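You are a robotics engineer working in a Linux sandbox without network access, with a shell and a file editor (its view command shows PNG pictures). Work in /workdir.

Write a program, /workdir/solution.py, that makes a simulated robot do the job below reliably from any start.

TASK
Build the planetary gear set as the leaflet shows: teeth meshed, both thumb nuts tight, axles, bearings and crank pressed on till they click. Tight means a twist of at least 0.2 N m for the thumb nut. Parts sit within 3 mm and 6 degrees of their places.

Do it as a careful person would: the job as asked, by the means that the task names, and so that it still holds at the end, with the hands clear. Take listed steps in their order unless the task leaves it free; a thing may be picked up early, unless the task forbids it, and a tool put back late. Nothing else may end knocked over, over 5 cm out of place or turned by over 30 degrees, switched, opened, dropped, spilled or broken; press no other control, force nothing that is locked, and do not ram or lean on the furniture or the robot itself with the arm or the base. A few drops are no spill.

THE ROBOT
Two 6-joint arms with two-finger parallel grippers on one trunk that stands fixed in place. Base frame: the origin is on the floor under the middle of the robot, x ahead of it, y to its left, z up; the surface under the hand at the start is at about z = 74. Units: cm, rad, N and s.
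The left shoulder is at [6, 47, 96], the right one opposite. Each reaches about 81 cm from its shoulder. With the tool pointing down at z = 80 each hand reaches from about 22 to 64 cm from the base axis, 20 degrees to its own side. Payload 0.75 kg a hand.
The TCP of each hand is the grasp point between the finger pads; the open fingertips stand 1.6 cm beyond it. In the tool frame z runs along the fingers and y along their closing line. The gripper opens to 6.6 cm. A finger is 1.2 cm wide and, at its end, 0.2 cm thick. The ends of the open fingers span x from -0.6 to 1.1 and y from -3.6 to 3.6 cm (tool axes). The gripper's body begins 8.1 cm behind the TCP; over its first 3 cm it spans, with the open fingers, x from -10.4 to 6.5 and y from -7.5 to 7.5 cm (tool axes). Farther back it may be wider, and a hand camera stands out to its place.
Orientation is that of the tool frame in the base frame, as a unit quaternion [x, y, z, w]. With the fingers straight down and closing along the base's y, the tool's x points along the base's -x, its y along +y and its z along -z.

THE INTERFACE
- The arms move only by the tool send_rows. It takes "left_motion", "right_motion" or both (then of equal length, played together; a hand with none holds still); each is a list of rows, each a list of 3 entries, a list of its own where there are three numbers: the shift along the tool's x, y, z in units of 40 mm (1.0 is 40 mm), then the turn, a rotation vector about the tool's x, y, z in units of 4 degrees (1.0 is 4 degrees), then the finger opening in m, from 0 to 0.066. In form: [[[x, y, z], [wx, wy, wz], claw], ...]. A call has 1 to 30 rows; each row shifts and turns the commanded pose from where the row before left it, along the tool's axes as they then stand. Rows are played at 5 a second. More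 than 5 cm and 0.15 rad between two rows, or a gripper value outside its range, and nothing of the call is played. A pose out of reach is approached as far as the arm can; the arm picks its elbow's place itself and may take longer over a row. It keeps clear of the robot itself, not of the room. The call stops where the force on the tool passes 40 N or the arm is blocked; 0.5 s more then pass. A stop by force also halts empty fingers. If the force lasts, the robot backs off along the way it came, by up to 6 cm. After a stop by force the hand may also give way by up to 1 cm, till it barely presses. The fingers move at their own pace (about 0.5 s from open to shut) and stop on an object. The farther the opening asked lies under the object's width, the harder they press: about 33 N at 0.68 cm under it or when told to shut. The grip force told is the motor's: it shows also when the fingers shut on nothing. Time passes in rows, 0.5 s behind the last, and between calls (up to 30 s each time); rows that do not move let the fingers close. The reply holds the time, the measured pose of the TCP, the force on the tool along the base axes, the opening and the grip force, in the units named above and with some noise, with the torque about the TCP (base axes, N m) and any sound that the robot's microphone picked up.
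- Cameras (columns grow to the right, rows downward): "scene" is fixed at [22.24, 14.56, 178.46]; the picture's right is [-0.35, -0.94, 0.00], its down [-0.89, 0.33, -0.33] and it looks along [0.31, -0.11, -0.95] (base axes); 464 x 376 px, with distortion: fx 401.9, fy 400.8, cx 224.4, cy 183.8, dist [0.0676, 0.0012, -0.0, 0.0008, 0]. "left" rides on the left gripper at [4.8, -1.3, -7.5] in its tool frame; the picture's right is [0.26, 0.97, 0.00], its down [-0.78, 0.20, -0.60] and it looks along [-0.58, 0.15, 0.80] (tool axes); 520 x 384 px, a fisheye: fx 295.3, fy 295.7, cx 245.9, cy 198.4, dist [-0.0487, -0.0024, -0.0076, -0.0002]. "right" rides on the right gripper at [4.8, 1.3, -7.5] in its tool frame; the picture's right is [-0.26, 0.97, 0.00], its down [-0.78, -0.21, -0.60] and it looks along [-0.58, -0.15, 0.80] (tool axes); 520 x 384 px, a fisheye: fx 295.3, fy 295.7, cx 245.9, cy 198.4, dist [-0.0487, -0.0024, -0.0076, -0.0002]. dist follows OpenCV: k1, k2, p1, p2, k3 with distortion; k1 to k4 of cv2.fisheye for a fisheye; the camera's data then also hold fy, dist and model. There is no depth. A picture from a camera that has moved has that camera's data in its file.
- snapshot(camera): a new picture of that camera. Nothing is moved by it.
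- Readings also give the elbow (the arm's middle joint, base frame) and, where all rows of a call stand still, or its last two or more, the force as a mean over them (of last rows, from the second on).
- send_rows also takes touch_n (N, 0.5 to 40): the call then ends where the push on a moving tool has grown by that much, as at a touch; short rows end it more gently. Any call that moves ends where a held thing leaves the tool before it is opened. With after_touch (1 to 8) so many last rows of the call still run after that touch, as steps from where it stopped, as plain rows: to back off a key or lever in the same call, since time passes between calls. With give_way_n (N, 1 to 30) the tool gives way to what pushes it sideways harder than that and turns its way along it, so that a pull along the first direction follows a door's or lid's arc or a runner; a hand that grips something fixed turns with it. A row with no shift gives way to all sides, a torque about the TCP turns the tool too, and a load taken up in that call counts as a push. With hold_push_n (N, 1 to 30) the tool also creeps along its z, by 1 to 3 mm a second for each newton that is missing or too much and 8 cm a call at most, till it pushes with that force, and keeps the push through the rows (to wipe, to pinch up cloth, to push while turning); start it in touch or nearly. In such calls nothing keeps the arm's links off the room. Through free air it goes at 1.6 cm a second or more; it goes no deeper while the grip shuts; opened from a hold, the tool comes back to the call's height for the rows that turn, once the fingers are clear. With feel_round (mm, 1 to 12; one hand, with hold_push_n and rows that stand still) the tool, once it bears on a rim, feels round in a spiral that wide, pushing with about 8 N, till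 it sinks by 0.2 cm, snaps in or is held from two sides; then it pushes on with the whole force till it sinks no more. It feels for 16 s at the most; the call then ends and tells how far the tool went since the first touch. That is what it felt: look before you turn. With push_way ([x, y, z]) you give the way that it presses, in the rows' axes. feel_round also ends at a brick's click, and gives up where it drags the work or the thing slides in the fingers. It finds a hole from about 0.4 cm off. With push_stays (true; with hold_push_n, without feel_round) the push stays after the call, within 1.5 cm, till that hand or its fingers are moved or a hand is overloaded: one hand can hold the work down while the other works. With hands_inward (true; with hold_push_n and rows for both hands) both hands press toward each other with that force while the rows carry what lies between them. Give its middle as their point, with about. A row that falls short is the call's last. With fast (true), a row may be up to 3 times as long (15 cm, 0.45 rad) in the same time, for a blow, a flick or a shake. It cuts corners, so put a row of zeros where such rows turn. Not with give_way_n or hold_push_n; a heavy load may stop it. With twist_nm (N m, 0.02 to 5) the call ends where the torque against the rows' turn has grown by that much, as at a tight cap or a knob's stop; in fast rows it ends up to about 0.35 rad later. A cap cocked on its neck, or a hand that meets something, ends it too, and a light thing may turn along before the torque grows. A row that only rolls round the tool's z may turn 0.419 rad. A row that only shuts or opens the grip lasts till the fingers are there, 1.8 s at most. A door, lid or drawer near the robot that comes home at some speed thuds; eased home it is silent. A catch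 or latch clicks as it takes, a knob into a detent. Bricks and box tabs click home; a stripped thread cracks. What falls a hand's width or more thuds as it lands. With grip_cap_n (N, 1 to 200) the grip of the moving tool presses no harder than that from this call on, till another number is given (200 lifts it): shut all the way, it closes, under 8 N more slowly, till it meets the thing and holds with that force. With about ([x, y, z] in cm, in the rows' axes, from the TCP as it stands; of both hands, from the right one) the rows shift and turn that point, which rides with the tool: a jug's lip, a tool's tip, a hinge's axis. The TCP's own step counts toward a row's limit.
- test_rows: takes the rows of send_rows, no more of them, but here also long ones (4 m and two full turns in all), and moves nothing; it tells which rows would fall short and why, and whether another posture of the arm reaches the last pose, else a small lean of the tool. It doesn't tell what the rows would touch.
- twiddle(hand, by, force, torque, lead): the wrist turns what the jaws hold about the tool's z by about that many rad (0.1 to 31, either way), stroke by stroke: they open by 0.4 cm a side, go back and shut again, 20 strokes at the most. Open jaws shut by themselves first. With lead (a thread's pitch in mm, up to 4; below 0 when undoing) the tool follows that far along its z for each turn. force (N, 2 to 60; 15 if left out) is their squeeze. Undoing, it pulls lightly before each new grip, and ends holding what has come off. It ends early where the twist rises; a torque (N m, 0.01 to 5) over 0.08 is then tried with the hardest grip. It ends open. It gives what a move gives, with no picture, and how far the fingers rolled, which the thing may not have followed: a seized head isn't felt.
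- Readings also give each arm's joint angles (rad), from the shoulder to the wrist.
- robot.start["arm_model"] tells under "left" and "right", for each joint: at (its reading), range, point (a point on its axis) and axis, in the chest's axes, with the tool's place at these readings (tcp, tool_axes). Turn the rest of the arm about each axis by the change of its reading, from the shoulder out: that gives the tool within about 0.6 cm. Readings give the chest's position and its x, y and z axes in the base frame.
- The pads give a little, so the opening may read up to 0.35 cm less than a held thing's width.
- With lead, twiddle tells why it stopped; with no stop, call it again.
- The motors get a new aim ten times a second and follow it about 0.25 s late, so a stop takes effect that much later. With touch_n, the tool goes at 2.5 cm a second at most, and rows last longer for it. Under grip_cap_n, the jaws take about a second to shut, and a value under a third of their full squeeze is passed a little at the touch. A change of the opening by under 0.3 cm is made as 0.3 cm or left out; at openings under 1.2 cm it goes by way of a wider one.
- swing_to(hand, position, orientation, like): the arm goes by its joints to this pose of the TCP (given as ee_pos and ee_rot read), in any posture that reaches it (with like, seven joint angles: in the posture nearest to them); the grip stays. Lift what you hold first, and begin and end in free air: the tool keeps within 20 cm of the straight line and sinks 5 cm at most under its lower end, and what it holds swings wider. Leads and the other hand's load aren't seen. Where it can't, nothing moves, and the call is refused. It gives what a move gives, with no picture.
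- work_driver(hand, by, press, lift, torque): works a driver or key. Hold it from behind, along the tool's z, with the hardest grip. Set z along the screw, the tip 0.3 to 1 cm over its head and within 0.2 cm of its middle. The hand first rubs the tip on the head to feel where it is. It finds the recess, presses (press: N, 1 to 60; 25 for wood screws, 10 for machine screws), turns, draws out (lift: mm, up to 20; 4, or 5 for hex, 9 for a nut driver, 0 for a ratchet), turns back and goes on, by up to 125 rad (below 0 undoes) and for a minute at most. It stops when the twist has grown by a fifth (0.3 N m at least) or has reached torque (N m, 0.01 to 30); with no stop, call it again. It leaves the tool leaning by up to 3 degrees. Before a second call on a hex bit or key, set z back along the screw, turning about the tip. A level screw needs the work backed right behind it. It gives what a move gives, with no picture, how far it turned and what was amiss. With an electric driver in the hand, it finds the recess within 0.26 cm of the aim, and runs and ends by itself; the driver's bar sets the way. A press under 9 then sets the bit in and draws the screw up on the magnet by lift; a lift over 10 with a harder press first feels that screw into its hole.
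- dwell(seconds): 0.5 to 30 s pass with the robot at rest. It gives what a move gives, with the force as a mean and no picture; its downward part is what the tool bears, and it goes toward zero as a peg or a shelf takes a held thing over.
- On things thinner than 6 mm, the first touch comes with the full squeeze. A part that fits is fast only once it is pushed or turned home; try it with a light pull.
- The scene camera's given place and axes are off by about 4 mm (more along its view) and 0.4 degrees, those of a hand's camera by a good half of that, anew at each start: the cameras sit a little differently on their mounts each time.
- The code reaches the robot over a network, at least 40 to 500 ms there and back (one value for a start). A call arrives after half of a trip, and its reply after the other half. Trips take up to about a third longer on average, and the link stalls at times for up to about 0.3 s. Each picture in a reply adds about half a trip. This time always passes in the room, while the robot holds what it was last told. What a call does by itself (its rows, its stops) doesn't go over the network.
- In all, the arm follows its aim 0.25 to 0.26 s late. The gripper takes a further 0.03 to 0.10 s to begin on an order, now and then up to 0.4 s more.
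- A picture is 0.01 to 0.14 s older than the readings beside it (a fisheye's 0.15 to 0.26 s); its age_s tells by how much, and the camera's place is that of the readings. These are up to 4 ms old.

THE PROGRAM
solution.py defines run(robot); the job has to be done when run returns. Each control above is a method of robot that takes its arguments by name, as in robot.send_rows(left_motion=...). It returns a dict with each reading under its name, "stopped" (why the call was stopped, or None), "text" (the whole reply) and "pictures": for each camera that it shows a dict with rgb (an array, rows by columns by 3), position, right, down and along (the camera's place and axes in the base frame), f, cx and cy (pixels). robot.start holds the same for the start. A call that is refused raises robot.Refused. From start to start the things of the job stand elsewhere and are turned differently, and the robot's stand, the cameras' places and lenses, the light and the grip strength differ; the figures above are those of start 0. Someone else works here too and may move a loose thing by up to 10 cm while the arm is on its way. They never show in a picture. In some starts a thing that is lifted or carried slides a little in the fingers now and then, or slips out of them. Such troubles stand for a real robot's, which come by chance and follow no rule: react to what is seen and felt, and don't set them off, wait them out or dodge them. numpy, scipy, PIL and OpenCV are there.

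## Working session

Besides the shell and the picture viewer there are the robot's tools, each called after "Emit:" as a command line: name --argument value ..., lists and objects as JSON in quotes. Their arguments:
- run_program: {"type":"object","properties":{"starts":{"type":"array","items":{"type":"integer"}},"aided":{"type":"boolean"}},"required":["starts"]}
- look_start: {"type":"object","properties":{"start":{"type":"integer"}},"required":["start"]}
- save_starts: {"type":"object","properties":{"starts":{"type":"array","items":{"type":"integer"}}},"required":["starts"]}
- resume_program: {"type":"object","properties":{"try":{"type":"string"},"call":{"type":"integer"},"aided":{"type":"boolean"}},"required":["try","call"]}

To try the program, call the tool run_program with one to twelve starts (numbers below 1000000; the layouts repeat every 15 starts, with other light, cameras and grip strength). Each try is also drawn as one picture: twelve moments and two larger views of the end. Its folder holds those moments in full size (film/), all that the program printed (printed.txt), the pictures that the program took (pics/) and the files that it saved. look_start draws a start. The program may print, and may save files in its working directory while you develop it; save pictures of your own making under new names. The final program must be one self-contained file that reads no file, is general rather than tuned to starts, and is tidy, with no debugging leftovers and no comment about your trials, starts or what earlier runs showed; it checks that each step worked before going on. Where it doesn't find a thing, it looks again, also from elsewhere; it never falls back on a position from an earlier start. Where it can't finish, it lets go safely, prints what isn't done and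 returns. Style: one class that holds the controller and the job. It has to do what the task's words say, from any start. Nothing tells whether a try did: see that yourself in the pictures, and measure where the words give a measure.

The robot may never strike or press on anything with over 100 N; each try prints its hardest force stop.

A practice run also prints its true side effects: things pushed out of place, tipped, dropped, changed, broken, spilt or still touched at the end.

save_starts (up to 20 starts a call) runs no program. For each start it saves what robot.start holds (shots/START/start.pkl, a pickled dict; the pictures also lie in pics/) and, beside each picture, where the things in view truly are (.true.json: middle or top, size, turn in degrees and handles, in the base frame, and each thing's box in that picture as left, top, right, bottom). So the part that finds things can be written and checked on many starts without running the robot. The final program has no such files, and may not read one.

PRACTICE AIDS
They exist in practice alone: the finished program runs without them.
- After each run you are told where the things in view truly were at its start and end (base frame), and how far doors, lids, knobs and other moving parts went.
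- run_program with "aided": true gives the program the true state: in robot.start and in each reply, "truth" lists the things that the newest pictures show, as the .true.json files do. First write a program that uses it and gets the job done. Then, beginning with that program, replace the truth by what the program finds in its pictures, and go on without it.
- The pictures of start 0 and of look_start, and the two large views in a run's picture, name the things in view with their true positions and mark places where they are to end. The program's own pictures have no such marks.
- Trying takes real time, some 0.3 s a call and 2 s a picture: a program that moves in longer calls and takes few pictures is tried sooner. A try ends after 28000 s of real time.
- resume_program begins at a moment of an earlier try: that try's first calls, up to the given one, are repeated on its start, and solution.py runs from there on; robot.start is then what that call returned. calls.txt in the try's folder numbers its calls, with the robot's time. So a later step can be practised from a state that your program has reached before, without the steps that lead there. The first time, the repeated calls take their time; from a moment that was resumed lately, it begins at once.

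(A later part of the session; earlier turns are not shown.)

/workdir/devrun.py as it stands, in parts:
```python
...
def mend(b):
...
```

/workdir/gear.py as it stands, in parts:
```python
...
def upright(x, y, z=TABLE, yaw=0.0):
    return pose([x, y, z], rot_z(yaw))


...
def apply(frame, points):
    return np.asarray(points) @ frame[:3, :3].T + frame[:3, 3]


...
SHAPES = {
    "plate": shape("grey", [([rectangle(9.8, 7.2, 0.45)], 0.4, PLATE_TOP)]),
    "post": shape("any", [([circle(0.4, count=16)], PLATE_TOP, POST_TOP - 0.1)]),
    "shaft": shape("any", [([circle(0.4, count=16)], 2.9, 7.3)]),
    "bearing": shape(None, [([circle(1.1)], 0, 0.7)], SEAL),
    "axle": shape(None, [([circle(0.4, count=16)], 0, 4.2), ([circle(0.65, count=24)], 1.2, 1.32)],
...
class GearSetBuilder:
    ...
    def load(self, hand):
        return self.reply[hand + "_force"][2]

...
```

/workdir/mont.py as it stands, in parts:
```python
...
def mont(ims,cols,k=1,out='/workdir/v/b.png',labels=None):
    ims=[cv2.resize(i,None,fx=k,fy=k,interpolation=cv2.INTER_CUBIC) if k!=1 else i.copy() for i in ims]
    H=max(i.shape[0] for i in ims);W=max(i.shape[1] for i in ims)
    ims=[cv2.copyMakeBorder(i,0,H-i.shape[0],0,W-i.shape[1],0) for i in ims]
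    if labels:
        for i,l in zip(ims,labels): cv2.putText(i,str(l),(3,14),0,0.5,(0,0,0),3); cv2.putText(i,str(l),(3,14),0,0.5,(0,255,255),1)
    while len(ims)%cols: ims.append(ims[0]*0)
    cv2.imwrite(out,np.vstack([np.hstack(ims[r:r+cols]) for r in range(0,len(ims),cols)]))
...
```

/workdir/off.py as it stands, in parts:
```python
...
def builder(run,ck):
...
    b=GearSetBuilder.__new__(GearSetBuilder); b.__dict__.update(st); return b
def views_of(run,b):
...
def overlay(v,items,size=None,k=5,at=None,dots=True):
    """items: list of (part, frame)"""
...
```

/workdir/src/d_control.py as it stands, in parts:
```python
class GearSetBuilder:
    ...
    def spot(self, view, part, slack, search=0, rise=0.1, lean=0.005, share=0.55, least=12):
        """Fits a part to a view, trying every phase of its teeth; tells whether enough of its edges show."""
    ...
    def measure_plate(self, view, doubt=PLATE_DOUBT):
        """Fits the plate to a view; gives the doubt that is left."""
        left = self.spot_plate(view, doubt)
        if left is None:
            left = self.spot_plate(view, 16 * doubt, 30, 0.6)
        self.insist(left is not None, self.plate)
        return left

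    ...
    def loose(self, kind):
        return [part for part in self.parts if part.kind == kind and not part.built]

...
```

```bash
cd /workdir; cat t16.py; python3 t16.py | tail -40; cat devrun.py; cat mock.py | head -70
```

```text
from off import *
import re
rows=[]
for d in sorted(glob.glob('runs/04[123]_start*')):
    txt=open(d+'/say.txt').read(); line=d[5:].ljust(12)
    try: b=builder(d[5:],'5'); r=b.on_plate(b.built('ring')[0].frame)[:2,3]*10; line+='laid %4.1f %4.1f '%tuple(r)
    except Exception: continue
    for k in range(6,10):
        try: b=builder(d[5:],str(k))
        except Exception: continue
        ring=b.on_plate(b.built('ring')[0].frame)[:2,3]*10; u=AXLES[k-6][:2]/3.6
        part=txt.split(f'===== {k} ')[1].split('=====')[0]
        line+='| %4.1f %4.1f s%2d e%d '%(ring@u,ring@[-u[1],u[0]],part.count('slide '),part.count('entered'))
    print(line)
041_start11 laid -1.9 -0.6 | -1.7 -0.6 s 5 e1 |  1.1  0.7 s 4 e1 | -0.7  1.2 s 4 e1 |  0.9 -1.2 s 4 e1 
041_start12 laid -0.4 -0.0 | -0.4 -0.2 s 2 e1 |  0.2  0.3 s 8 e1 | -0.0  0.4 s 3 e1 |  0.2 -0.3 s 2 e1 
041_start14 laid  0.8  0.3 |  1.0  0.2 s 4 e1 | -0.8 -0.4 s 5 e1 |  0.4 -0.8 s 4 e1 |  0.1  0.6 s 3 e1 
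041_start2  laid  0.9  1.0 |  1.1  0.8 s 4 e1 | -0.9 -1.0 s 3 e1 |  1.0 -0.9 s 3 e1 | -0.8  0.8 s 3 e1 
041_start20 laid  1.1 -1.2 |  1.3 -1.4 s 5 e1 | -1.2  1.3 s 5 e1 | -1.3 -1.1 s 4 e1 |  1.2  1.2 s 3 e1 
041_start3  laid  0.8  1.4 |  1.1  1.3 s 4 e1 | -0.6 -1.7 s 4 e1 |  1.7 -0.6 s 5 e1 | -1.4  0.5 s 3 e1 
041_start4  laid  0.0 -0.2 |  0.1 -0.1 s 4 e1 |  0.1  0.1 s 2 e1 | -0.1  0.1 s 2 e1 |  1.4  1.1 s16 e1 
041_start6  laid -0.6 -1.1 | -0.4 -0.8 s 2 e1 |  0.6  1.0 s 3 e1 | -0.3  0.6 s 4 e1 |  1.3  0.2 s 4 e1 
041_start7  laid  0.8 -1.2 |  0.8 -1.2 s 2 e1 | -0.8  1.3 s 4 e1 | -1.0 -0.8 s 3 e1 |  1.1  0.5 s 4 e1 
041_start8  laid -0.4 -0.1 | -0.2 -0.3 s 3 e1 |  0.5 -0.2 s 3 e1 |  0.2  0.4 s 8 e1 | -0.5 -1.9 s 3 e1 
042_start30 laid -0.3  0.3 | -0.2  0.0 s 2 e1 |  0.1 -0.1 s 3 e1 |  0.3  0.1 s 3 e1 | -0.0 -0.2 s 2 e1 
042_start31 laid -0.7  1.1 | -0.6  0.9 s 2 e1 |  0.7 -1.0 s 2 e1 |  1.2  0.7 s 3 e1 | -0.9 -0.6 s 2 e1 
042_start33 laid  0.1 -0.5 |  0.2 -0.5 s 3 e1 |  0.1  0.3 s 3 e1 | -0.3 -0.0 s 2 e1 |  0.7 -0.3 s 3 e1 
042_start37 laid  0.1 -1.2 |  0.2 -1.3 s 3 e1 | -0.2  1.0 s 4 e1 | -0.4 -0.1 s 4 e1 |  0.8 -0.1 s 3 e1 
042_start39 laid  0.3  0.6 |  0.5  0.7 s 4 e1 | -0.4 -0.8 s 4 e1 |  0.7 -0.3 s 3 e1 | -0.6  0.6 s 3 e1 
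042_start40 laid  0.7 -0.5 |  0.9 -0.4 s 3 e1 | -0.8  0.6 s 2 e1 | -0.7 -0.7 s 7 e1 |  0.1 -1.0 s 5 e1 
042_start48 laid -0.9 -0.3 | -0.9 -0.3 s 4 e1 |  1.0  0.1 s 3 e1 | -0.1  0.9 s 3 e1 |  0.4 -1.1 s 3 e1 
042_start51 laid  0.1  1.3 |  0.2  1.1 s 3 e1 | -0.1 -1.2 s 2 e1 |  1.5  0.0 s 4 e1 | -0.8 -0.0 s 4 e1 
042_start57 laid -1.2  0.9 | -1.1  0.4 s 5 e1 |  0.8 -0.6 s 3 e1 |  0.5  1.1 s 7 e1 | -0.3 -1.0 s 4 e1 
042_start63 laid -0.2 -0.0 | -0.1 -0.2 s 3 e1 |  0.0  0.2 s 3 e1 |  0.1  0.3 s 4 e1 |  0.1 -0.3 s11 e1 
042_start78 laid -0.2 -0.8 | -0.0 -0.8 s 4 e1 | -0.0  0.8 s 2 e1 | -0.7  0.2 s 3 e1 |  1.1 -0.2 s 3 e1 
043_start30 laid -0.9 -0.7 | -0.9 -0.9 s 3 e1 |  0.7  0.7 s 6 e1 | -0.5  0.9 s 2 e1 |  0.8 -0.9 s 2 e1 
043_start32 laid  0.8 -0.4 |  0.8 -0.6 s 2 e1 | -0.8  0.4 s 3 e1 | -0.4 -0.8 s 3 e1 |  0.6  0.8 s 3 e1 
043_start34 laid -0.1  1.4 |  0.2  1.3 s 8 e1 | -2.8 -4.7 s 4 e1 |  5.3 -1.0 s 2 e1 | -2.6  2.2 s91 e14 
043_start36 laid -0.3  0.5 | -0.1  0.5 s 6 e1 | -0.2 -1.3 s 3 e1 |  1.6 -0.2 s 3 e1 | -0.2  0.6 s12 e1 
043_start38 laid  0.4  0.5 |  0.5  0.4 s 2 e1 | -0.3 -0.7 s 3 e1 |  0.8 -0.3 s 3 e1 | -0.4  0.4 s 3 e1 
043_start41 laid -0.3  0.8 | -0.3  0.6 s 5 e1 |  0.3 -0.7 s 2 e1 |  0.7  0.5 s 5 e1 | -0.7 -0.4 s 2 e1 
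043_start42 laid  1.0  0.5 |  1.2  0.4 s 2 e1 | -1.1 -0.5 s 2 e1 |  0.7 -0.9 s 3 e1 | -0.3  1.1 s 2 e1 
043_start43 laid  0.8 -1.1 |  0.8 -1.2 s 5 e1 | -0.8  1.1 s 5 e1 | -1.1 -0.7 s 4 e1 |  1.4  0.7 s 4 e1 
043_start44 laid -0.5  0.3 | -0.4  0.3 s 2 e1 |  0.4 -0.3 s 3 e1 | -0.6  0.7 s 5 e1 |  0.8 -0.8 s 3 e1 
043_start48 laid -0.7 -0.5 | -0.6 -0.6 s 3 e1 |  0.7  0.9 s 5 e2 | -0.4  1.0 s 3 e1 |  0.5 -0.9 s 5 e1 
043_start63 laid  0.0  1.8 |  0.1  1.6 s 3 e1 | -0.1 -1.8 s 3 e1 |  1.9  0.1 s 2 e1 | -1.5  0.0 s 3 e1 
043_start78 laid -1.2  0.9 | -1.1  1.0 s 5 e1 |  1.2 -0.8 s 2 e1 |  1.0  1.3 s 3 e1 | -0.8 -1.1 s 5 e1 
"""Logging proxy, checkpoints."""
import pickle, time, numpy as np, glob, copy, os
np.set_printoptions(precision=2,suppress=True,linewidth=200)
class Proxy:
    def __init__(s,robot,n0=0):
        s.r=robot; s.start=robot.start; s.Refused=robot.Refused; s.n=n0; s.f=open('log.pkl','wb'); pickle.dump(('start',0,{},robot.start),s.f); s.last=robot.start
    def __getattr__(s,name):
        def call(**kw):
            try: r=getattr(s.r,name)(**kw)
            except s.r.Refused as e:
                pickle.dump((name,s.n,kw,str(e)),s.f); raise
            s.n+=1; s.last=r; pickle.dump((name,s.n,kw,r),s.f); s.f.flush(); return r
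        return call
def load(run):
    out=[]; f=open(sorted(glob.glob(f'/workdir/runs/{run}*/log.pkl'),key=len)[0],'rb')
    while True:
        try: out.append(pickle.load(f))
        except EOFError: return out
def state(b): return {k:v for k,v in b.__dict__.items() if k!='robot' and not callable(v)}
def checkpoint(b,name):
    pickle.dump((b.robot.n,state(b)),open(f'ck_{name}.pkl','wb')); say('CHECKPOINT',name,b.robot.n)
def restore(cls,robot,run,name):
    n,st=pickle.load(open(sorted(glob.glob(f'/workdir/runs/{run}*/ck_{name}.pkl'),key=len)[0],'rb'))
    b=cls.__new__(cls); b.__dict__.update(st); b.robot=Proxy(robot,n); return b
def say(*a):
    with open('say.txt','a') as f: print(*a,file=f)
def extra(r):
    return ' | '.join(l for l in r['text'].split('\n') if not l.startswith(('t:','left_','right_','chest','left joints','right joints')))
def truth(b,name=None):
    r=b.robot.snapshot(camera='scene'); return [t for t in r['truth'] if name is None or t['name']==name]
def tr(T,name): return [t for t in T if t['name']==name]
def show(b,h,tag,ref=None):
    r=b.reply; t=b.tips(h); say(tag,'tips',t if ref is None else t-ref,'aim-meas',(b.aim[h]-b.reading(h))[:3,3],'F',np.array(r[h+'_force']),'T',r[h+'_ft_torque'],'w',r[h+'_gripper_width'],r[h+'_grip_force'],r['stopped'] or '',extra(r)[:300])

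def tracer(b):
    b.trace=lambda *a: say('   ',*[np.round(x,1) if isinstance(x,(np.ndarray,list)) else round(x,2) if isinstance(x,float) else x for x in a],extra(b.reply)[:150] if a[0]!='spot' else '')
KIND={'gear set base':'plate','planet gear':'planet','ring gear':'ring','sun gear':'sun','bridge bar':'bridge','spacer sleeve':'sleeve','shaft collar':'collar','planet axle':'axle','ball bearing':'bearing','thumb nut':'nut'}
def mend(b):
    import gear
    ortho=lambda f: gear.pose(f[:3,3],gear.Rotation.from_matrix(f[:3,:3]).as_matrix())
    b.clicks_due=0
    for p in b.parts: p.seated=getattr(p,"seated",p.built)
    for p in b.parts:
        for k,v in vars(gear.new_part('',None)).items():
            if not hasattr(p,k): setattr(p,k,v)
    F=b.plate.frame; b.plate.frame=ortho(F)
    for p in b.parts:
        if p.built: p.frame=b.plate.frame@ortho(np.linalg.inv(F)@p.frame)
"""Ideal robot without vision: runs the job from a 'site' checkpoint to find planning faults and name errors."""
import sys; sys.path.insert(0,'/workdir')
import gear; from gear import *
from devrun import load,mend
import pickle,glob,traceback,time,io,contextlib
class Robot:
    class Refused(Exception): pass
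    def __init__(s,b): s.b=b; s.sag={h:b.sag[h].copy() for h in SHOULDER}; s.cmd={h:b.aim[h].copy() for h in SHOULDER}; s.w={h:6.6 for h in SHOULDER}; s.n=0; s.part=None; s.j5=9; s.low=9; s.turns=0; s.tz=0
    def send_rows(s,**kw):
        b=s.b; s.n+=1; h='left' if 'left_motion' in kw else 'right'; r=dict(b.reply,stopped=None,text='',heard='')
        for t,w,c in kw[h+'_motion']:
            assert np.linalg.norm(t)*4<=5.01 and 0<=c<=.0661
            s.cmd[h]=s.cmd[h]@pose(4*np.array(t),turn(np.radians(4*np.array(w)))); j=arm_joints(h,s.cmd[h]); assert j is not None,'unreachable'
            s.j5=min(s.j5,j[4]); assert np.all(j>JOINT_LOW-.02) and np.all(j<JOINT_HIGH+.02),('limit',j)
        m=arm_pose(h,j-s.sag[h]-b.lead[h])
        r[h+'_ee_pos']=m[:3,3].tolist(); r[h+'_ee_rot']=Rotation.from_matrix(m[:3,:3]).as_quat().tolist()
        r[h+'_gripper_width']=max(c*100,(GRIPS[s.part.kind][1]-.15) if s.part is not None and c==0 else 0); r[h+'_force']=[0,0,0]
        r[h+'_ft_torque']=[0,0,.5 if s.turns>2 else 0]
        if 'twist_nm' in kw:
            s.turns+=1
            if s.turns>2: r['stopped']='twist'; s.cmd[h]=m
        return r
def make(run,ck='site'):
    n,st=pickle.load(open(f'/workdir/runs/{run}/ck_{ck}.pkl','rb')); b=GearSetBuilder.__new__(GearSetBuilder); b.__dict__.update(st); mend(b)
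    b.robot=R=Robot(b); log=[]; b.trace=lambda *a: log.append(a); b.log=log
    def look(h):
        if b.carried: b.carried.frame=b.tool(h)@b.carried.held
        return dict(tool=b.tool(h))
    b.look=look; b.spot=lambda *a,**k: True; b.spot_held=lambda *a: None
    b.measure_plate=lambda v,d=PLATE_DOUBT: d; b.trace_plate=lambda v: True; b.spot_plate=lambda *a: None; b.take_stock=lambda v: None
    b.locate=lambda part,views,place,reach: (part.frame,.9)
    gear.peg_turn=lambda v,c: (0.,1.)
    G=GearSetBuilder
    def grasp(h,part,held):
        R.part=part; R.turns=0; G.grasp(b,h,part,held); log.append(('clear',part.kind,clearance(apply(b.tool(h),hand_points(h,min(GRIPS[part.kind][1]+TAKING,OPEN))),b.others(part))))
    def pull(*a): R.part=new_part('post',None); G.pull(b,*a)
    def home(h,most,point=TIPS): b.clicks_due*=most<20
    def push(h,force,point=TIPS,wiggle=0): return G.push(b,h,0,point,wiggle)
    b.grasp=grasp; b.press_home=home; b.push=push; b.pull=pull
    return b
if __name__=='__main__':
    for run in sys.argv[1:]:
        b=make(run,'setup'); t0=time.time(); k=-1
        try:
            b.bring_plate_near()
            for k,step in enumerate(STEPS): b.do_step(*step)
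            b.park(); res='ok'
        except Exception as e: res=traceback.format_exc()[-700:]
        tilts=' '.join('%s%d'%(a[1][:2],round(a[4])) for a in b.log if a[0]=='gripped' and a[4]>10)
        print(run,k,res,b.robot.n,'j5 %.2f'%b.robot.j5,'%.0fs'%(time.time()-t0),tilts,[(a[1],round(float(a[2]),2)) for a in b.log if a[0]=='clear' and a[2]<.3],flush=True)
```

```bash
cd /workdir; sed -n '/===== 6 planet/,/===== 7 planet/p' runs/043_start34/say.txt | cut -c1-170; echo; grep -n -B3 -A3 "MISHAP" runs/043_start32/say.txt | cut -c1-170
```

```text
===== 6 planet 464 696
    fetch planet -inf 
    pass planet 7.01 
    spot planet 0.95 91 [ 1.6  0.1 -0.8] [-0.3 -0.3 -0.2] 
    spot planet 0.92 81 [ 0.5  0.  -0.7] [-0.  -0.3  0.3] 
    gripped planet [-0.6  0.3 -0.7] 1.57 12.0 
    fetch planet 7.02 
    spot planet 0.92 82 [-1.1  0.  -0.6] [-0.1 -0.2  0.2] 
    spot planet 0.93 75 [ 0.9  0.8 -1.1] [ 0.1 -0.1  0.2] 
    gripped planet [1.3 0.7 1.3] 1.65 16.0 
    phases [-12.2] 
    spot plate 0.78 190 [ 0.1 -0.3 -0. ] [-0.2 -0.1 -0.2] [0.1 0.1 0.2] 
    held planet 0.84 54 [ 0.3 -0.4  0.1] [ 0.6 -0.1  0.4] 0.83 53 [ 0.2 -0.4  0.3] [ 0.6 -0.   0.5] 0.19 12 [ 1.1 -0.1  4.1] [ 2.1 -0.8  3.6] 
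    spot ring 0.87 123 [-0.  -0.3  0.4] [ 0.2  0.3 10.2] 
    phases [-12.1] 
    rub [-0.6  1.2  2.2] [0.  0.5 0.1] [0.8 1.  1.2] 
    rub [-0.5  0.2  0.2] [ 0.1  0.4 -0.1] [-0.4 -0.2  0.7] 
    rub [ 0.6 -0.4 -1.7] [ 0.2  0.3 -0. ] [0.2 1.  3.3] 
    rub [ 0.4 -0.4 -1.6] [0.2 0.4 0.2] [0.3 0.1 1.6] 
    rub [ 0.9 -0.6 -2.4] [0.3 0.3 0.1] [ 0.2 -1.7  3.9] 
    rub [-0.2 -0.5 -2.7] [ 0.1  0.5 -0.3] [ 1.1 -0.2  4.3] 
    rub [-1.4  0.1 -7.4] [-0.1  0.7  0.2] [-1.  -0.3  2.2] 
    entered planet True 7.43 
    slide [ 1.8  0.6 15.9] [-2.3 -0.5  9.3] 
    slide [ 1.5  0.2 15. ] [2.8 1.7 7.3] 
    slide [ 1.6  0.3 14.5] [2.2 1.2 5.5] 
    slide [ 2.2  0.1 10.3] [-2.5 -1.3  9.7] 
    slide [ 2.2  0.4 10.3] [-0.5 -1.   5.4] 
    slide [ 2.5  0.4 10.3] [-7.5 -4.2 11.4] 
    slide [2.1 0.1 6.4] [5.3 2.2 3.6] 
    slide [ 1.5 -0.3  2.3] [ 1.5 -0.4  1.3] 
    spot plate 0.84 314 [-0.2  0.2  0.1] [0.2 0.1 0. ] [0.1 0.1 0.3] 
    spot planet 0.76 71 [0.1 0.5 1.4] [ 0.1 -0.2 11.5] 
    OFF planet [-0.4  0.3  1.4] 
CHECKPOINT 6 530
===== 7 planet 530 796

497-    fetch bridge -inf 
498-    pass bridge 3.84 
499-    spot bridge 0.98 102 [ 2.   3.  -0.3] [-0.1  0.  -0.5] 
500:    MISHAP a place of the bridge is out of reach 
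501-    fetch bridge -inf 
502-    pass bridge 3.55 
503-    spot bridge 0.99 105 [ 0.1 -0.5 -0.2] [-0.  0. -0.] 
```

```bash
cd /workdir; sed -n 336,369p runs/043_start38/say.txt | cut -c1-150 | grep -v held; cat calls.py; grep CHECKPOINT runs/043_start38/say.txt | sed -n 7,8p
```

```text
    spot plate 0.75 206 [-0.6 -0.8 -1. ] [ 0.1  0.  -0.1] [0.1 0.1 0.4] 
    spot plate 0.78 138 [ 0.3 -0.2 -0.7] [ 0.1 -0.1 -0.2] [0.1 0.1 0.2] 
    lay [ 0.3 -0.2  0.5] [ 0.3 -1.   5.9] 
    spot plate 0.83 290 [-0.2  0.6 -0.4] [-0.1  0.   0.1] [0.1 0.1 0.3] 
    spot ring 0.91 246 [ 2.4 -3.   0.6] [-0.   0.1 -0.6] 
    OFF ring [2.9 2.4 0.6] 
    MISHAP the ring isn't home 
    fetch ring 7.98 
    spot ring 0.95 218 [0.4 0.6 0.3] [0.  0.1 0.2] 
    spot ring 0.86 134 [ 0.   0.2 -0.1] [ 0.1 -0.1 10.1] 
    gripped ring [1.8 0.5 0.4] 1.3 0.0 
    spot plate 0.75 164 [ 0.8  0.8 -1.1] [ 0.4 -0.1  0.1] [0.1 0.1 0.3] 
    spot plate 0.77 164 [ 0.4  0.1 -2. ] [0.3 0.1 0.2] [0.2 0.1 0.2] 
    lay [-0.4 -0.4 -1.3] [-2.5 -2.7  9.5] 
    spot plate 0.77 274 [-1.2 -0.8  0.8] [-0.1 -0.1 -0.3] [0.1 0.1 0.3] 
    spot ring 0.94 258 [2.2 0.7 0.6] [-0.1 -0.  -0.2] 
    OFF ring [-0.7  2.2  0.6] 
    MISHAP the ring isn't home 
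    fetch ring 7.97 
    spot ring 0.94 212 [0.5 0.6 0.4] [0.  0.1 0.1] 
    spot ring 0.88 143 [-0.1  0.2 -0.2] [-0.  -0.1  0.2] 
    gripped ring [ 0.6  0.7 -0.4] 1.3 0.0 
    spot plate 0.79 176 [ 0.7  0.7 -1.5] [ 0.2 -0.4  0. ] [0.2 0.1 0.3] 
    spot plate 0.76 166 [ 0.5  0.1 -1.8] [ 0.3 -0.1  0.3] [0.2 0.1 0.2] 
    lay [ 0.3  0.3 -1.2] [-1.2 -1.7 11.9] 
    spot plate 0.8 279 [-1.1 -0.9  0.6] [-0.2  0.1 -0.4] [0.1 0.1 0.3] 
    spot ring 0.91 258 [ 0.5 -0.4  0.7] [-0.  -0.  -0.1] 
    OFF ring [0.4 0.5 0.7] 
import sys; from devrun import *
run,a,b=sys.argv[1],int(sys.argv[2]),int(sys.argv[3]); h=sys.argv[4] if len(sys.argv)>4 else 'right'
for name,n,kw,r in load(run):
    if a<=n<=b:
        if name=='snapshot': print(n,'snap',kw['camera']); continue
        if isinstance(r,str): print(n,'REFUSED',r); continue
        m=kw.get('right_motion') or kw.get('left_motion') or [[0,0,0]]
        print(n,len(m),'t',r['t'],r[h+'_ee_pos'],'F',r[h+'_force'],'Tz',r[h+'_ft_torque'][2],'claw %.1f'%(100*m[-1][2]),r[h+'_gripper_width'],r[h+'_grip_force'],(r['stopped'] or '')[:70],r.get('heard') or '')
CHECKPOINT 4 389
CHECKPOINT 5 513
```

```bash
cd /workdir; python3 calls.py 043_start38 428 452; echo; python3 calls.py 043_start38 466 482
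```

```text
428 5 t 681.9 [41.87, -6.6, 88.2] F [1.0, -0.1, -3.8] Tz 0.0 claw 0.0 1.27 33.1  
429 15 t 685.5 [52.94, -23.73, 89.25] F [-5.2, -3.3, -1.5] Tz 0.01 claw 0.0 1.27 33.1  
430 3 t 686.8 [53.08, -24.04, 85.43] F [1.0, -0.8, 0.8] Tz -0.01 claw 0.0 1.27 33.2  
431 1 t 687.7 [53.08, -24.04, 85.36] F [0.5, 0.1, 1.1] Tz -0.01 claw 0.0 1.27 32.9  
432 snap right
433 4 t 689.5 [52.8, -24.0, 79.04] F [0.7, 0.3, 1.3] Tz 0.02 claw 0.0 1.27 33.3  
434 1 t 690.3 [52.78, -24.01, 78.99] F [1.0, 0.1, 0.7] Tz -0.02 claw 0.0 1.27 32.8  
435 snap right
436 4 t 692.1 [52.86, -24.01, 78.52] F [1.5, 0.2, 0.6] Tz 0.03 claw 0.0 1.27 32.7  
437 4 t 693.6 [52.81, -24.07, 78.24] F [-1.7, -2.4, 1.8] Tz -0.01 claw 0.0 1.27 33.3  
438 4 t 695.1 [52.76, -24.02, 78.0] F [-4.1, -2.8, 4.2] Tz -0.02 claw 0.0 1.3 32.8  
439 6 t 697.0 [52.78, -24.01, 77.96] F [0.3, -1.0, 5.9] Tz -0.02 claw 0.0 1.3 33.2  
440 1 t 698.9 [52.69, -24.06, 78.01] F [-3.7, -2.4, 0.6] Tz -0.03 claw 2.3 2.28 0.0  
441 5 t 700.5 [52.61, -24.13, 79.95] F [0.8, -0.2, -1.2] Tz -0.03 claw 2.3 2.28 0.0  
442 3 t 701.8 [52.62, -24.18, 86.23] F [0.8, 0.8, -1.7] Tz 0.02 claw 2.3 2.28 0.0  
443 5 t 703.5 [46.44, -21.42, 86.88] F [4.5, 3.3, 0.0] Tz 0.03 claw 6.6 6.6 0.0  
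444 1 t 704.3 [46.42, -21.43, 86.88] F [5.5, 2.9, -0.8] Tz 0.01 claw 6.6 6.6 0.1  
445 snap right
446 1 t 705.6 [46.31, -21.48, 88.64] F [0.0, 0.0, -1.6] Tz 0.02 claw 6.6 6.6 0.0  
447 5 t 707.3 [45.14, -15.97, 89.04] F [-4.3, -2.8, -0.5] Tz -0.02 claw 6.6 6.6 0.0  
448 3 t 708.6 [45.09, -15.93, 84.88] F [1.1, 0.5, 1.8] Tz 0.03 claw 6.6 6.6 0.0  
449 1 t 709.5 [45.07, -15.94, 84.83] F [0.6, 1.5, 1.3] Tz 0.02 claw 6.6 6.6 0.0  
450 snap right
451 4 t 711.3 [45.01, -15.91, 79.2] F [1.4, 1.6, 2.1] Tz -0.02 claw 3.1 3.1 0.0  
452 1 t 712.2 [44.99, -15.93, 79.13] F [0.1, 0.6, 1.8] Tz 0.01 claw 3.1 3.1 0.2  

466 4 t 727.6 [44.78, -15.68, 78.09] F [-0.5, -0.2, 1.1] Tz 0.02 claw 0.0 1.3 33.2  
467 4 t 729.1 [44.82, -15.77, 77.94] F [-1.6, -1.9, 1.8] Tz 0.02 claw 0.0 1.3 33.1  
468 4 t 730.6 [44.8, -15.76, 77.92] F [1.0, 0.2, 7.9] Tz -0.01 claw 0.0 1.3 32.9  
469 4 t 732.0 [44.79, -15.75, 77.92] F [-0.7, -0.7, 8.5] Tz 0.03 claw 0.0 1.3 33.5  
470 4 t 733.5 [44.78, -15.7, 77.94] F [0.6, -0.9, 9.5] Tz -0.02 claw 0.0 1.3 33.7  
471 4 t 735.0 [44.77, -15.67, 77.95] F [-1.6, -2.0, 7.0] Tz 0.07 claw 0.0 1.3 32.9  
472 6 t 736.9 [44.78, -15.66, 77.94] F [-2.5, -2.7, 9.5] Tz 0.01 claw 0.0 1.3 32.7  
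473 1 t 738.8 [44.78, -15.66, 77.94] F [1.0, 0.0, -1.1] Tz 0.0 claw 2.3 2.28 0.1  
474 5 t 740.4 [44.68, -15.8, 79.74] F [-0.4, -0.4, -3.4] Tz 0.02 claw 2.3 2.28 0.0  
475 3 t 741.7 [44.7, -15.81, 85.98] F [0.5, -0.7, -2.2] Tz 0.0 claw 2.3 2.28 0.0  
476 1 t 742.6 [44.65, -15.84, 86.77] F [-0.8, 1.0, -2.0] Tz -0.01 claw 2.3 2.28 0.1  
477 5 t 744.2 [46.51, -21.19, 86.85] F [5.6, 2.6, -0.9] Tz 0.03 claw 6.6 6.6 0.1  
478 1 t 745.1 [46.51, -21.2, 86.86] F [4.8, 3.6, -0.8] Tz 0.01 claw 6.6 6.6 0.1  
479 snap right
480 1 t 746.3 [46.48, -21.24, 88.59] F [0.2, 0.5, -2.1] Tz -0.01 claw 6.6 6.6 0.1  
481 5 t 748.0 [44.91, -15.63, 88.96] F [-3.1, -3.4, 0.2] Tz -0.06 claw 6.6 6.6 0.0  
482 3 t 749.3 [44.8, -15.39, 84.91] F [-0.1, 0.3, 0.5] Tz -0.02 claw 6.6 6.6 0.0  
```

```bash
cd /workdir; for s in runs/043_start*; do echo -n "$s: "; sed -n '/===== 10 sun/,/===== 11/p' $s/say.txt | grep "spot sun\|OFF sun" | tail -n +3 | cut -c5-60 | tr '\n' '|' | cut -c1-260; echo; done; cat t14.py; cat off.py
```

```text
runs/043_start30: spot sun 0.7 49 [-0.3 -0.6  0.1] [-0.1  0.3  1. ] |OFF sun [ 0.6 -0.2  0.1] |

runs/043_start32: spot sun 0.7 48 [-0.4  0.1 -0.6] [ 0.1  0.1 30.3] |OFF sun [-0.  -0.4 -0.6] |

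runs/043_start34: spot sun 0.48 30 [-0.   0.3  0.2] [-0.3 -0.4  0.9] |spot sun 0.43 32 [ 0.7 -0.4  1.6] [0.1 0.  0.6] |spot sun 0.47 35 [0.  0.6 1.4] [-0.2  0.4 31.6] |

runs/043_start36: spot sun 0.68 50 [-0.2 -0.2 -0.4] [ 0.   0.1 -0.8] |OFF sun [ 0.  -0.3 -0.4] |

runs/043_start38: spot sun 0.74 56 [-0.2 -0.1 -0.1] [-0.   0.2 -0.2] |OFF sun [ 0.1 -0.2 -0.1] |

runs/043_start41: spot sun 0.73 58 [-0.2  0.  -0.3] [ 0.   0.1 30.3] |OFF sun [-0.  -0.2 -0.3] |

runs/043_start42: spot sun 0.69 51 [-0.2 -0.4  0.2] [ 0.   0.5 31.1] |OFF sun [ 0.4 -0.1  0.2] |

runs/043_start43: spot sun 0.65 46 [-0.3 -0.3 -0.5] [-0.1  0.3 -0.3] |OFF sun [ 0.3 -0.3 -0.5] |

runs/043_start44: spot sun 0.78 62 [-0.3 -0.2  0.1] [0.1 0.2 0.4] |OFF sun [ 0.2 -0.3  0.1] |

runs/043_start48: spot sun 0.68 52 [-0.3 -0.1  0.5] [ 0.1  0.1 29.5] |OFF sun [ 0.2 -0.2  0.5] |

runs/043_start63: spot sun 0.67 51 [-0.2  0.1  0.4] [-0.1 -0.  30.5] |OFF sun [-0.1 -0.2  0.4] |

runs/043_start78: spot sun 0.72 52 [-0.5  0.1 -0.1] [-0.1  0.2 30.7] |OFF sun [-0.2 -0.4 -0.1] |

from off import *
import sys
ims=[]
S=SHAPES['sun']
forms={'plain':S,'top':shape("red",S['solids'],[(circle(0.37,count=16),7.35,"any")]),
 'hub':shape("red",S['solids'][1:],[(circle(0.37,count=16),7.35,"any")])}
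for d in sorted(glob.glob('runs/042_start*'))+sorted(glob.glob('runs/041_start*')):
    run=d[5:]
    try: n=pickle.load(open(f'runs/{run}/ck_10.pkl','rb'))[0]
    except Exception: continue
    b=builder(run,'10'); b.trace=lambda *a:None; mend(b)
    V=[v for v in views_of(run,b) if v.__defaults__[3]<=n]
    if not V: continue
    v=V[-1](); b.measure_plate(v)
    sun=b.built('sun')[0]; base=sun.frame.copy(); line=run+' '
    for name,form in forms.items():
        SHAPES['sun']=form
        for dz in (0,0.5):
            rec=[]; b.trace=lambda *a:rec.append(a)
            sun.frame=raised(base,dz); b.spot(v,sun,0.04,6,rise=0.15,share=0)
            line+=f'| {name[0]}{dz} {rec[0][2]:.2f} {rec[0][3]:3d} z{10*(sun.frame[2,3]-base[2,3]):5.1f} '
    SHAPES['sun']=S; sun.frame=base
    print(line)
    if run[-2:] in('63','31','33','30','40','57'): ims.append(overlay(v,[(forms['top'],sun.frame)],size=75,at=apply(sun.frame,[0,0,4])))
mont(ims,3,1)
"""Offline helpers: views of a run, overlays."""
import sys; sys.path.insert(0,'/workdir')
import gear; from gear import *
from devrun import *
from mont import mont
import pickle,glob
class Dummy:
    def __init__(s,start): s.start=start; s.Refused=Exception
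def builder(run,ck):
    run=run+'/' if glob.glob(f'/workdir/runs/{run}/') else run+'*/'
    n,st=pickle.load(open(sorted(glob.glob(f'/workdir/runs/{run}ck_{ck}.pkl'),key=len)[0],'rb'))
    b=GearSetBuilder.__new__(GearSetBuilder); b.__dict__.update(st); return b
def views_of(run,b):
    out=[]; last=None
    for name,n,kw,r in load(run):
        if name!='snapshot':
            if isinstance(r,dict) and 'left_ee_pos' in r: last=r
            continue
        cam=kw['camera']; p=r['pictures'][cam]
        def mk(cam=cam,p=p,last=last,n=n):
            b.reply=last
            if cam=='scene': v=make_view(p,camera_pose(p))
            else:
                reading=camera_pose(p)@inverse(b.given_mount[cam]); tool=b.corrected(cam,reading)
                v=make_view(p,tool@b.mount[cam]); v.update(reading=reading,tool=tool,rim=v['blind'])
                v['blind']=v['rim']|paint_fingers(v,b.mount[cam],last[cam+'_gripper_width'])
            w=b.wood.get(cam); v['wood']=wood_colour(v) if w is None else w; v['raw']=p['rgb']; v['cam']=cam; v['n']=n
            return v
        out.append(mk)
    return out
def overlay(v,items,size=None,k=5,at=None,dots=True):
    """items: list of (part, frame)"""
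    c=pixels_of(v,apply(items[0][1],[0,0,items[0][0]['height']/2]) if at is None else at)
    if size is None:
        m=paint(v,*items[0]); ys,xs=np.nonzero(m); size=int(max(np.ptp(xs),np.ptp(ys))/2+10) if len(xs) else 40
    k=min(k,200/size)
    A=np.array([[-k,0,k*(c[0]+size)],[0,-k,k*(c[1]+size)]]) if v['cam']!='scene' else np.array([[k,0,k*(size-c[0])],[0,k,k*(size-c[1])]])
    im=cv2.warpAffine(np.ascontiguousarray(v['raw'][...,::-1]),A,(int(2*size*k),)*2,flags=cv2.INTER_CUBIC)
    for part,f in items if dots else ():
        P,T,C=outline(v,part,f)
        for u in pixels_of(v,apply(f,P))@A[:,:2].T+A[:,2]:
            if np.all(np.abs(u)<5000): cv2.circle(im,(int(u[0]*16),int(u[1]*16)),14,(255,0,255) if part['colour'] in('green','yellow') else (0,255,0),-1,cv2.LINE_AA,4)
    return im
def refine(views,guesses,make,p0,spread=(1,1,1e-3,1e-4,1e-4,.3),steps=None):
    """shared shape parameters by least squares on edge offsets"""
    p=np.array(p0,float); fr=[fit_part(v,make(p),g,spread,search=20)[0] for v,g in zip(views,guesses)]
    for it in range(6):
        JJ=np.eye(len(p))*1.0; Jr=np.zeros(len(p)); rs=[]
        for i,v in enumerate(views):
            part=make(p); fr[i],share,n,_=fit_part(v,part,fr[i],spread)
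            P,T,C=outline(v,part,fr[i]); pix,nr=edge_pixels(v,inverse(v['eye'])@fr[i],P,T)
            ok=sample(cv2.dilate(v['blind'],np.ones((5,5),np.uint8)),pix,255)==0; P,C,pix,nr=P[ok],C[ok],pix[ok],nr[ok]
            off,found=find_edges(v,C,pix,nr,3); cols=[]
            for j in range(len(p)):
                q=p.copy(); q[j]+=0.02; P2,T2,C2=outline(v,make(q),fr[i]); pix2=pixels_of(v,apply(fr[i],P2))
                d=np.linalg.norm(P[:,None]-P2[None],axis=2); m=d.argmin(1); cols.append(((pix2[m]-pix)*nr).sum(1)/0.02*(d.min(1)<0.035))
            J=np.array(cols).T; W=apply(fr[i],P)
            N=np.stack([((pixels_of(v,W+1e-3*a)-pix)*nr).sum(1)/1e-3 for a in np.eye(3)[:2]],1)
            w=np.sqrt(found/(1+(off/0.8)**2)**2); J,N,r=J*w[:,None],N*w[:,None],off*w
            Pn=np.eye(len(r))-N@np.linalg.pinv(N); JJ+=J.T@Pn@J; Jr+=J.T@Pn@r; rs.append(np.median(np.abs(off[found])))
        p+=np.clip(np.linalg.solve(JJ,Jr),-.15,.15)
    return p,fr,np.array(rs)
def draw_plate(v,b,k=2):
    edges,blind,info=b.debug
    im=cv2.resize(np.ascontiguousarray(v['raw'][...,::-1]),None,fx=k,fy=k,interpolation=cv2.INTER_CUBIC)
    bl=cv2.dilate(v['blind']|blind,np.ones((5,5),np.uint8)); pix=pixels_of(v,apply(b.plate.frame,edges[0]))
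    for u,ok in zip(pix,sample(bl,pix,255)==0):
        if ok: cv2.circle(im,tuple(int(x) for x in (u*k+(k-1)/2)*16),16,(0,255,0),-1,cv2.LINE_AA,4)
    return cv2.rotate(im,cv2.ROTATE_180)
```

```bash
cd /workdir; cat > t17.py <<'E'
from off import *
run='043_start34'
b=builder(run,'9'); b.trace=lambda *a:print(*[np.round(x,2) if isinstance(x,(float,np.ndarray)) else x for x in a]); mend(b)
n=pickle.load(open(f'runs/{run}/ck_9.pkl','rb'))[0]
V=[v for v in views_of(run,b) if v.__defaults__[3]>n]
print([v.__defaults__[3] for v in V])
sun=b.loose('sun')[0]; ims=[]
for mk in V[3:6]:
    v=mk(); sun.frame=b.plate.frame@upright(0,0,1.3); sun.seated=True; b.measure_plate(v); b.spot(v,sun,0.04,6,rise=0.4,share=0)
    ims.append(overlay(v,[(SHAPES['set sun'],sun.frame)],size=70,at=apply(sun.frame,[0,0,3])))
mont(ims,3,1)
E
python3 t17.py; cat src/c_vision.py | sed -n 1,215p
```

```text
[1126, 1129, 1139, 1169, 1172, 1175, 1179, 1182, 1185, 1189, 1194, 1199, 1203, 1206, 1209, 1213, 1218, 1223, 1227, 1230, 1233, 1236, 1239, 1242, 1245, 1248, 1251, 1254, 1257, 1260, 1263, 1266, 1269, 1272, 1275, 1278, 1282, 1285, 1288, 1292, 1295, 1298, 1302, 1305, 1308, 1311, 1314, 1317, 1320, 1323, 1326, 1329, 1332, 1335, 1338, 1341, 1344, 1345, 1346]
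spot plate 0.73 150 [0.25 0.39 0.4 ] [0.03 0.15 0.14] [0.15 0.1  0.35]
spot sun 0.46 31 [-0.02  0.34  0.25] [-0.3  -0.29 12.02]
spot plate 0.72 209 [0.09 0.39 0.66] [ 0.05 -0.36 -0.  ] [0.13 0.1  0.27]
spot sun 0.39 29 [-0.19  0.14  4.96] [-0.1  -0.05 11.03]
spot plate 0.69 226 [-1.16 -0.87 -0.51] [-0.16  0.26 -0.21] [0.12 0.1  0.28]
spot sun 0.45 34 [0.11 0.46 1.75] [-0.1   0.06 13.65]
# ---------------------------------------------------------------- seeing

# How much a pixel looks like each colour, from the logarithms of its green and blue shares
# and of its brightness, all counted from the wood of the table.
COLOURS = {
    "steel": lambda g, b, light: 1.6 * np.clip(b, -0.1, 0.5),
    "grey": lambda g, b, light: np.clip(1.2 * b - light, -0.3, 0.9),
    "dark": lambda g, b, light: -light,
    "white": lambda g, b, light: 2.0 * (light + (2 * b - g) / 3),
    "yellow": lambda g, b, light: 1.5 * np.clip(g - b - 1.5 * np.abs(g), -0.25, 0.6),
    "orange": lambda g, b, light: 0.7 * np.clip(-b - 2 * np.abs(g + 0.43), -0.7, 0.9),
    "red": lambda g, b, light: np.clip(-g - 0.1, 0, 0.9),
    "blue": lambda g, b, light: np.clip(b - 0.3, 0, 1.0),
    "green": lambda g, b, light: np.clip(g - 0.05, 0, 0.8),
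    "purple": lambda g, b, light: 1.5 * np.clip(np.minimum(b + 0.1, b - 2 * g), 0, 0.6),
}
# The least strength at which a pixel counts as a vivid colour, or else as a neutral one.
VIVID = {"yellow": 0.3, "orange": 0.2, "red": 0.25, "blue": 0.45, "green": 0.3, "purple": 0.42}
NEUTRAL = {"steel": 0.25, "grey": 0.45, "dark": 0.6, "white": 0.4}


def camera_pose(picture):
    axes = np.array([picture["right"], picture["down"], picture["along"]], float).T
    return pose(picture["position"], Rotation.from_matrix(axes).as_matrix())


def project(view, points):
    """The pixels of points that are given in the camera's frame."""
    x, y, z = np.moveaxis(points, -1, 0)
    k = view["dist"]
    if view["model"] == "fisheye":
        off = np.hypot(x, y) + 1e-12
        angle = np.minimum(np.arctan2(off, z), 1.3)
        a2 = angle ** 2
        scale = angle * (1 + a2 * (k[0] + a2 * (k[1] + a2 * (k[2] + a2 * k[3])))) / off
        x, y = x * scale, y * scale
    else:
        x, y = x / z, y / z
        r2 = x * x + y * y
        scale = 1 + r2 * (k[0] + r2 * (k[1] + r2 * k[4]))
        x, y = (x * scale + 2 * k[2] * x * y + k[3] * (r2 + 2 * x * x),
                y * scale + k[2] * (r2 + 2 * y * y) + 2 * k[3] * x * y)
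    return np.stack([view["f"] * x + view["cx"], view["fy"] * y + view["cy"]], axis=-1)


def pixels_of(view, points):
    return project(view, apply(inverse(view["eye"]), points))


def on_level(view, pixels, height):
    """Where the rays through pixels meet the level of that height."""
    lens = np.array([[view["f"], 0, view["cx"]], [0, view["fy"], view["cy"]], [0, 0, 1]])
    undistort = cv2.fisheye.undistortPoints if view["model"] == "fisheye" else cv2.undistortPoints
    flat = undistort(np.asarray(pixels, float).reshape(-1, 1, 2), lens, np.asarray(view["dist"], float))[:, 0]
    rays = np.c_[flat, np.ones(len(flat))] @ view["eye"][:3, :3].T
    origin = view["eye"][:3, 3]
    return origin + rays * ((height - origin[2]) / np.minimum(rays[:, 2], -1e-3))[:, None]


def sample(image, pixels, outside=None):
    grid = pixels.reshape(len(pixels), -1, 2).astype(np.float32)
    border = cv2.BORDER_REPLICATE if outside is None else cv2.BORDER_CONSTANT
    values = cv2.remap(image, grid, None, cv2.INTER_LINEAR, borderMode=border, borderValue=outside or 0)
    return values.reshape(pixels.shape[:-1] + image.shape[2:])


def make_view(picture, eye):
    """A picture made ready for measuring, taken from the pose eye."""
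    view = {key: picture[key] for key in ("f", "fy", "cx", "cy", "dist", "model")}
    smooth = cv2.GaussianBlur(np.asarray(picture["rgb"], np.float32), (0, 0), 0.7)
    rows, columns = np.indices(smooth.shape[:2])
    blind = np.hypot(columns - view["cx"], rows - view["cy"]) > 0.94 * view["f"]
    view.update(eye=eye, rgb=smooth, wood=np.zeros(3), maps={}, blind=blind.astype(np.uint8) * 255)
    return view


def wood_colour(view):
    """The logarithm of the table's colour in a view, or None where too little of it shows."""
    grid = np.stack(np.meshgrid(np.arange(42.0, 74), np.arange(-55.0, 55), [TABLE]), axis=-1).reshape(-1, 3)
    pixels = pixels_of(view, grid)
    colours = sample(view["rgb"], pixels)[sample(view["blind"], pixels, 255) == 0]
    colours = colours[(colours[:, 0] > 1.25 * colours[:, 2]) & (colours[:, 0] > 70) & (colours[:, 0] < 250)]
    return np.log(np.median(colours, axis=0) + 12) if len(colours) > 60 else None


def shares(view):
    if "shares" not in view["maps"]:
        red, green, blue = np.moveaxis((np.log(view["rgb"] + 12) - view["wood"]).astype(np.float32), -1, 0)
        view["maps"]["shares"] = green - red, blue - red, (red + green + blue) / 3
    return view["maps"]["shares"]


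def colour_map(view, colour):
    if colour not in view["maps"]:
        view["maps"][colour] = COLOURS[colour](*shares(view))
    return view["maps"][colour]


def fill(mask, outlines, value=255):
    cv2.fillPoly(mask, [np.round(np.clip(line, -3000, 3000) * 16).astype(np.int32) for line in outlines],
                 float(value), shift=4)


def slices(view, form, frame):
    """Level cuts through a shape, close enough to cover it in a view: their heights and outlines in pixels."""
    seen, spacing = inverse(view["eye"]) @ frame, 1.5 if lean_of(frame) < 20 else 0.7
    for lines, bottom, top in form["solids"]:
        low, high = ([project(view, apply(seen, np.c_[line, np.full(len(line), z)])) for line in lines]
                     for z in (bottom, top))
        for share in np.linspace(0, 1, int(min(np.abs(high[0] - low[0]).max() / spacing, 120)) + 2):
            yield frame[2, 3] + bottom + share * (top - bottom), [a + share * (b - a) for a, b in zip(low, high)]


def paint(view, form, frame, mask=None):
    """Marks the pixels that a shape covers."""
    mask = np.zeros_like(view["blind"]) if mask is None else mask
    for _, outlines in slices(view, form, frame):
        fill(mask, outlines)
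    return mask


def skyline(view, forms):
    """For each pixel, the height at which its ray first meets one of the (shape, frame) pairs."""
    heights = np.zeros(view["blind"].shape, np.float32)
    for height, outlines in sorted((cut for form in forms for cut in slices(view, *form)), key=lambda cut: cut[0]):
        fill(heights, outlines, height)
    return heights


def paint_fingers(view, mount, opening):
    """Marks the pixels that the fingers of a camera's own hand cover."""
    mask = np.zeros_like(view["blind"])
    for side in (1, -1):
        sections = finger_sections(opening, side)
        pixels = project(view, apply(inverse(mount), np.linspace(sections, np.roll(sections, 1, axis=1), 4)))
        for k in range(len(sections) - 1):
            fill(mask, [cv2.convexHull(pixels[:, k:k + 2].reshape(-1, 2).astype(np.float32))[:, 0]])
    return mask


def edge_pixels(view, seen, points, tangents):
    """The pixels of edge points, and the directions there from the edges' left to their right."""
    pixels = project(view, apply(seen, points))
    along = project(view, apply(seen, points + 0.01 * tangents)) - pixels
    along /= np.linalg.norm(along, axis=1, keepdims=True) + 1e-12
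    return pixels, np.c_[-along[:, 1], along[:, 0]]


def outline(view, part, frame):
    """The points, tangents and colours of the edges that a part shows to a view."""
    seen = inverse(view["eye"]) @ frame
    eye = inverse(seen)[:3, 3]
    pieces = []

    def level(line, heights):
        along = np.roll(line, -1, axis=0) - np.roll(line, 1, axis=0)
        along /= np.linalg.norm(along, axis=1, keepdims=True)
        return np.c_[line, np.broadcast_to(heights, len(line))], np.c_[along, np.zeros(len(line))]

    for lines, bottom, top in part["solids"] if part["colour"] else ():
        for line in lines:
            for height, shown, sense in ((top, eye[2] > top, 1), (bottom, eye[2] < bottom, -1)):
                points, along = level(line, height)
                facing = ((eye - points) * np.cross(along, UP)).sum(axis=1)
                rim = (facing > 0) != shown
                pieces.append((points[rim], along[rim] * (sense if shown else -sense)))
            heights = np.arange(bottom + 0.12, top - 0.05, 0.16)
            for k in np.flatnonzero((facing > 0) != (np.roll(facing, 1) > 0)) if len(line) <= 60 else ():
                corner = line[k] if abs(facing[k]) < abs(facing[k - 1]) else line[k - 1]
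                pieces.append((np.c_[np.tile(corner, (len(heights), 1)), heights],
                               np.tile(-UP if facing[k] > 0 else UP, (len(heights), 1))))
    edges = [(np.zeros((0, 3)), np.zeros((0, 3)), np.zeros(0, object))]
    if pieces:
        points, tangents = (np.vstack(column) for column in zip(*pieces))
        pixels, normals = edge_pixels(view, seen, points, tangents)
        covered = paint(view, part, frame)
        keep = (sample(covered, pixels + 2.2 * normals) < 60) & (sample(covered, pixels - 1.2 * normals) > 190)
        edges.append((points[keep], tangents[keep], np.full(keep.sum(), part["colour"], object)))
    for line, height, colour in part["marks"]:
        if eye[2] > height:
            edges.append((*level(line, height), np.full(len(line), colour, object)))
    return tuple(np.concatenate(column) for column in zip(*edges))


def contrast(view, colours, inner, outer):
    out = np.zeros(inner.shape[:-1], np.float32)
    for colour in set(colours):
        mine = colours == colour
        if colour == "any":
            ratio = (sample(view["rgb"], inner[mine]) + 12) / (sample(view["rgb"], outer[mine]) + 12)
            out[mine] = 0.5 * np.minimum(np.linalg.norm(np.log(ratio), axis=-1), 0.45)
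        else:
            out[mine] = sample(colour_map(view, colour), inner[mine]) - sample(colour_map(view, colour), outer[mine])
    return out


def find_edges(view, colours, pixels, normals, reach):
    """How far along each normal the best edge lies, and whether there is one."""
    steps = np.arange(-reach, reach + 0.01, 0.5)
    line = pixels[:, None] + steps[:, None] * normals[:, None]
    drop = contrast(view, colours, line - normals[:, None], line + normals[:, None])
    best = np.argmax(np.minimum(drop, 0.25 + 0.3 * drop) * (1 - 0.3 * (steps / reach) ** 2), axis=1)
    across = steps[best, None] + np.arange(-2.5, 2.51, 0.5)
    profile = sample(view["rgb"], pixels[:, None] + across[..., None] * normals[:, None])
    change = profile[:, :1] - profile[:, -1:]
    inside = ((profile - profile[:, -1:]) * change).sum(axis=2) / ((change ** 2).sum(axis=2) + 1e-6)
    offsets = steps[best] + 0.5 * np.clip(inside[:, 1:-1], 0, 1).sum(axis=1) - 2.25
    return offsets, drop[np.arange(len(best)), best] > 0.09


def best_shift(view, colours, pixels, normals, reach):
    """The shift in the picture that lays an outline best onto edges."""
    steps = np.linspace(-reach, reach, 2 * int(reach / 1.5) + 1)
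    shifts = np.stack(np.meshgrid(steps, steps), axis=-1).reshape(-1, 2)
    grid = pixels[:, None] + shifts
```

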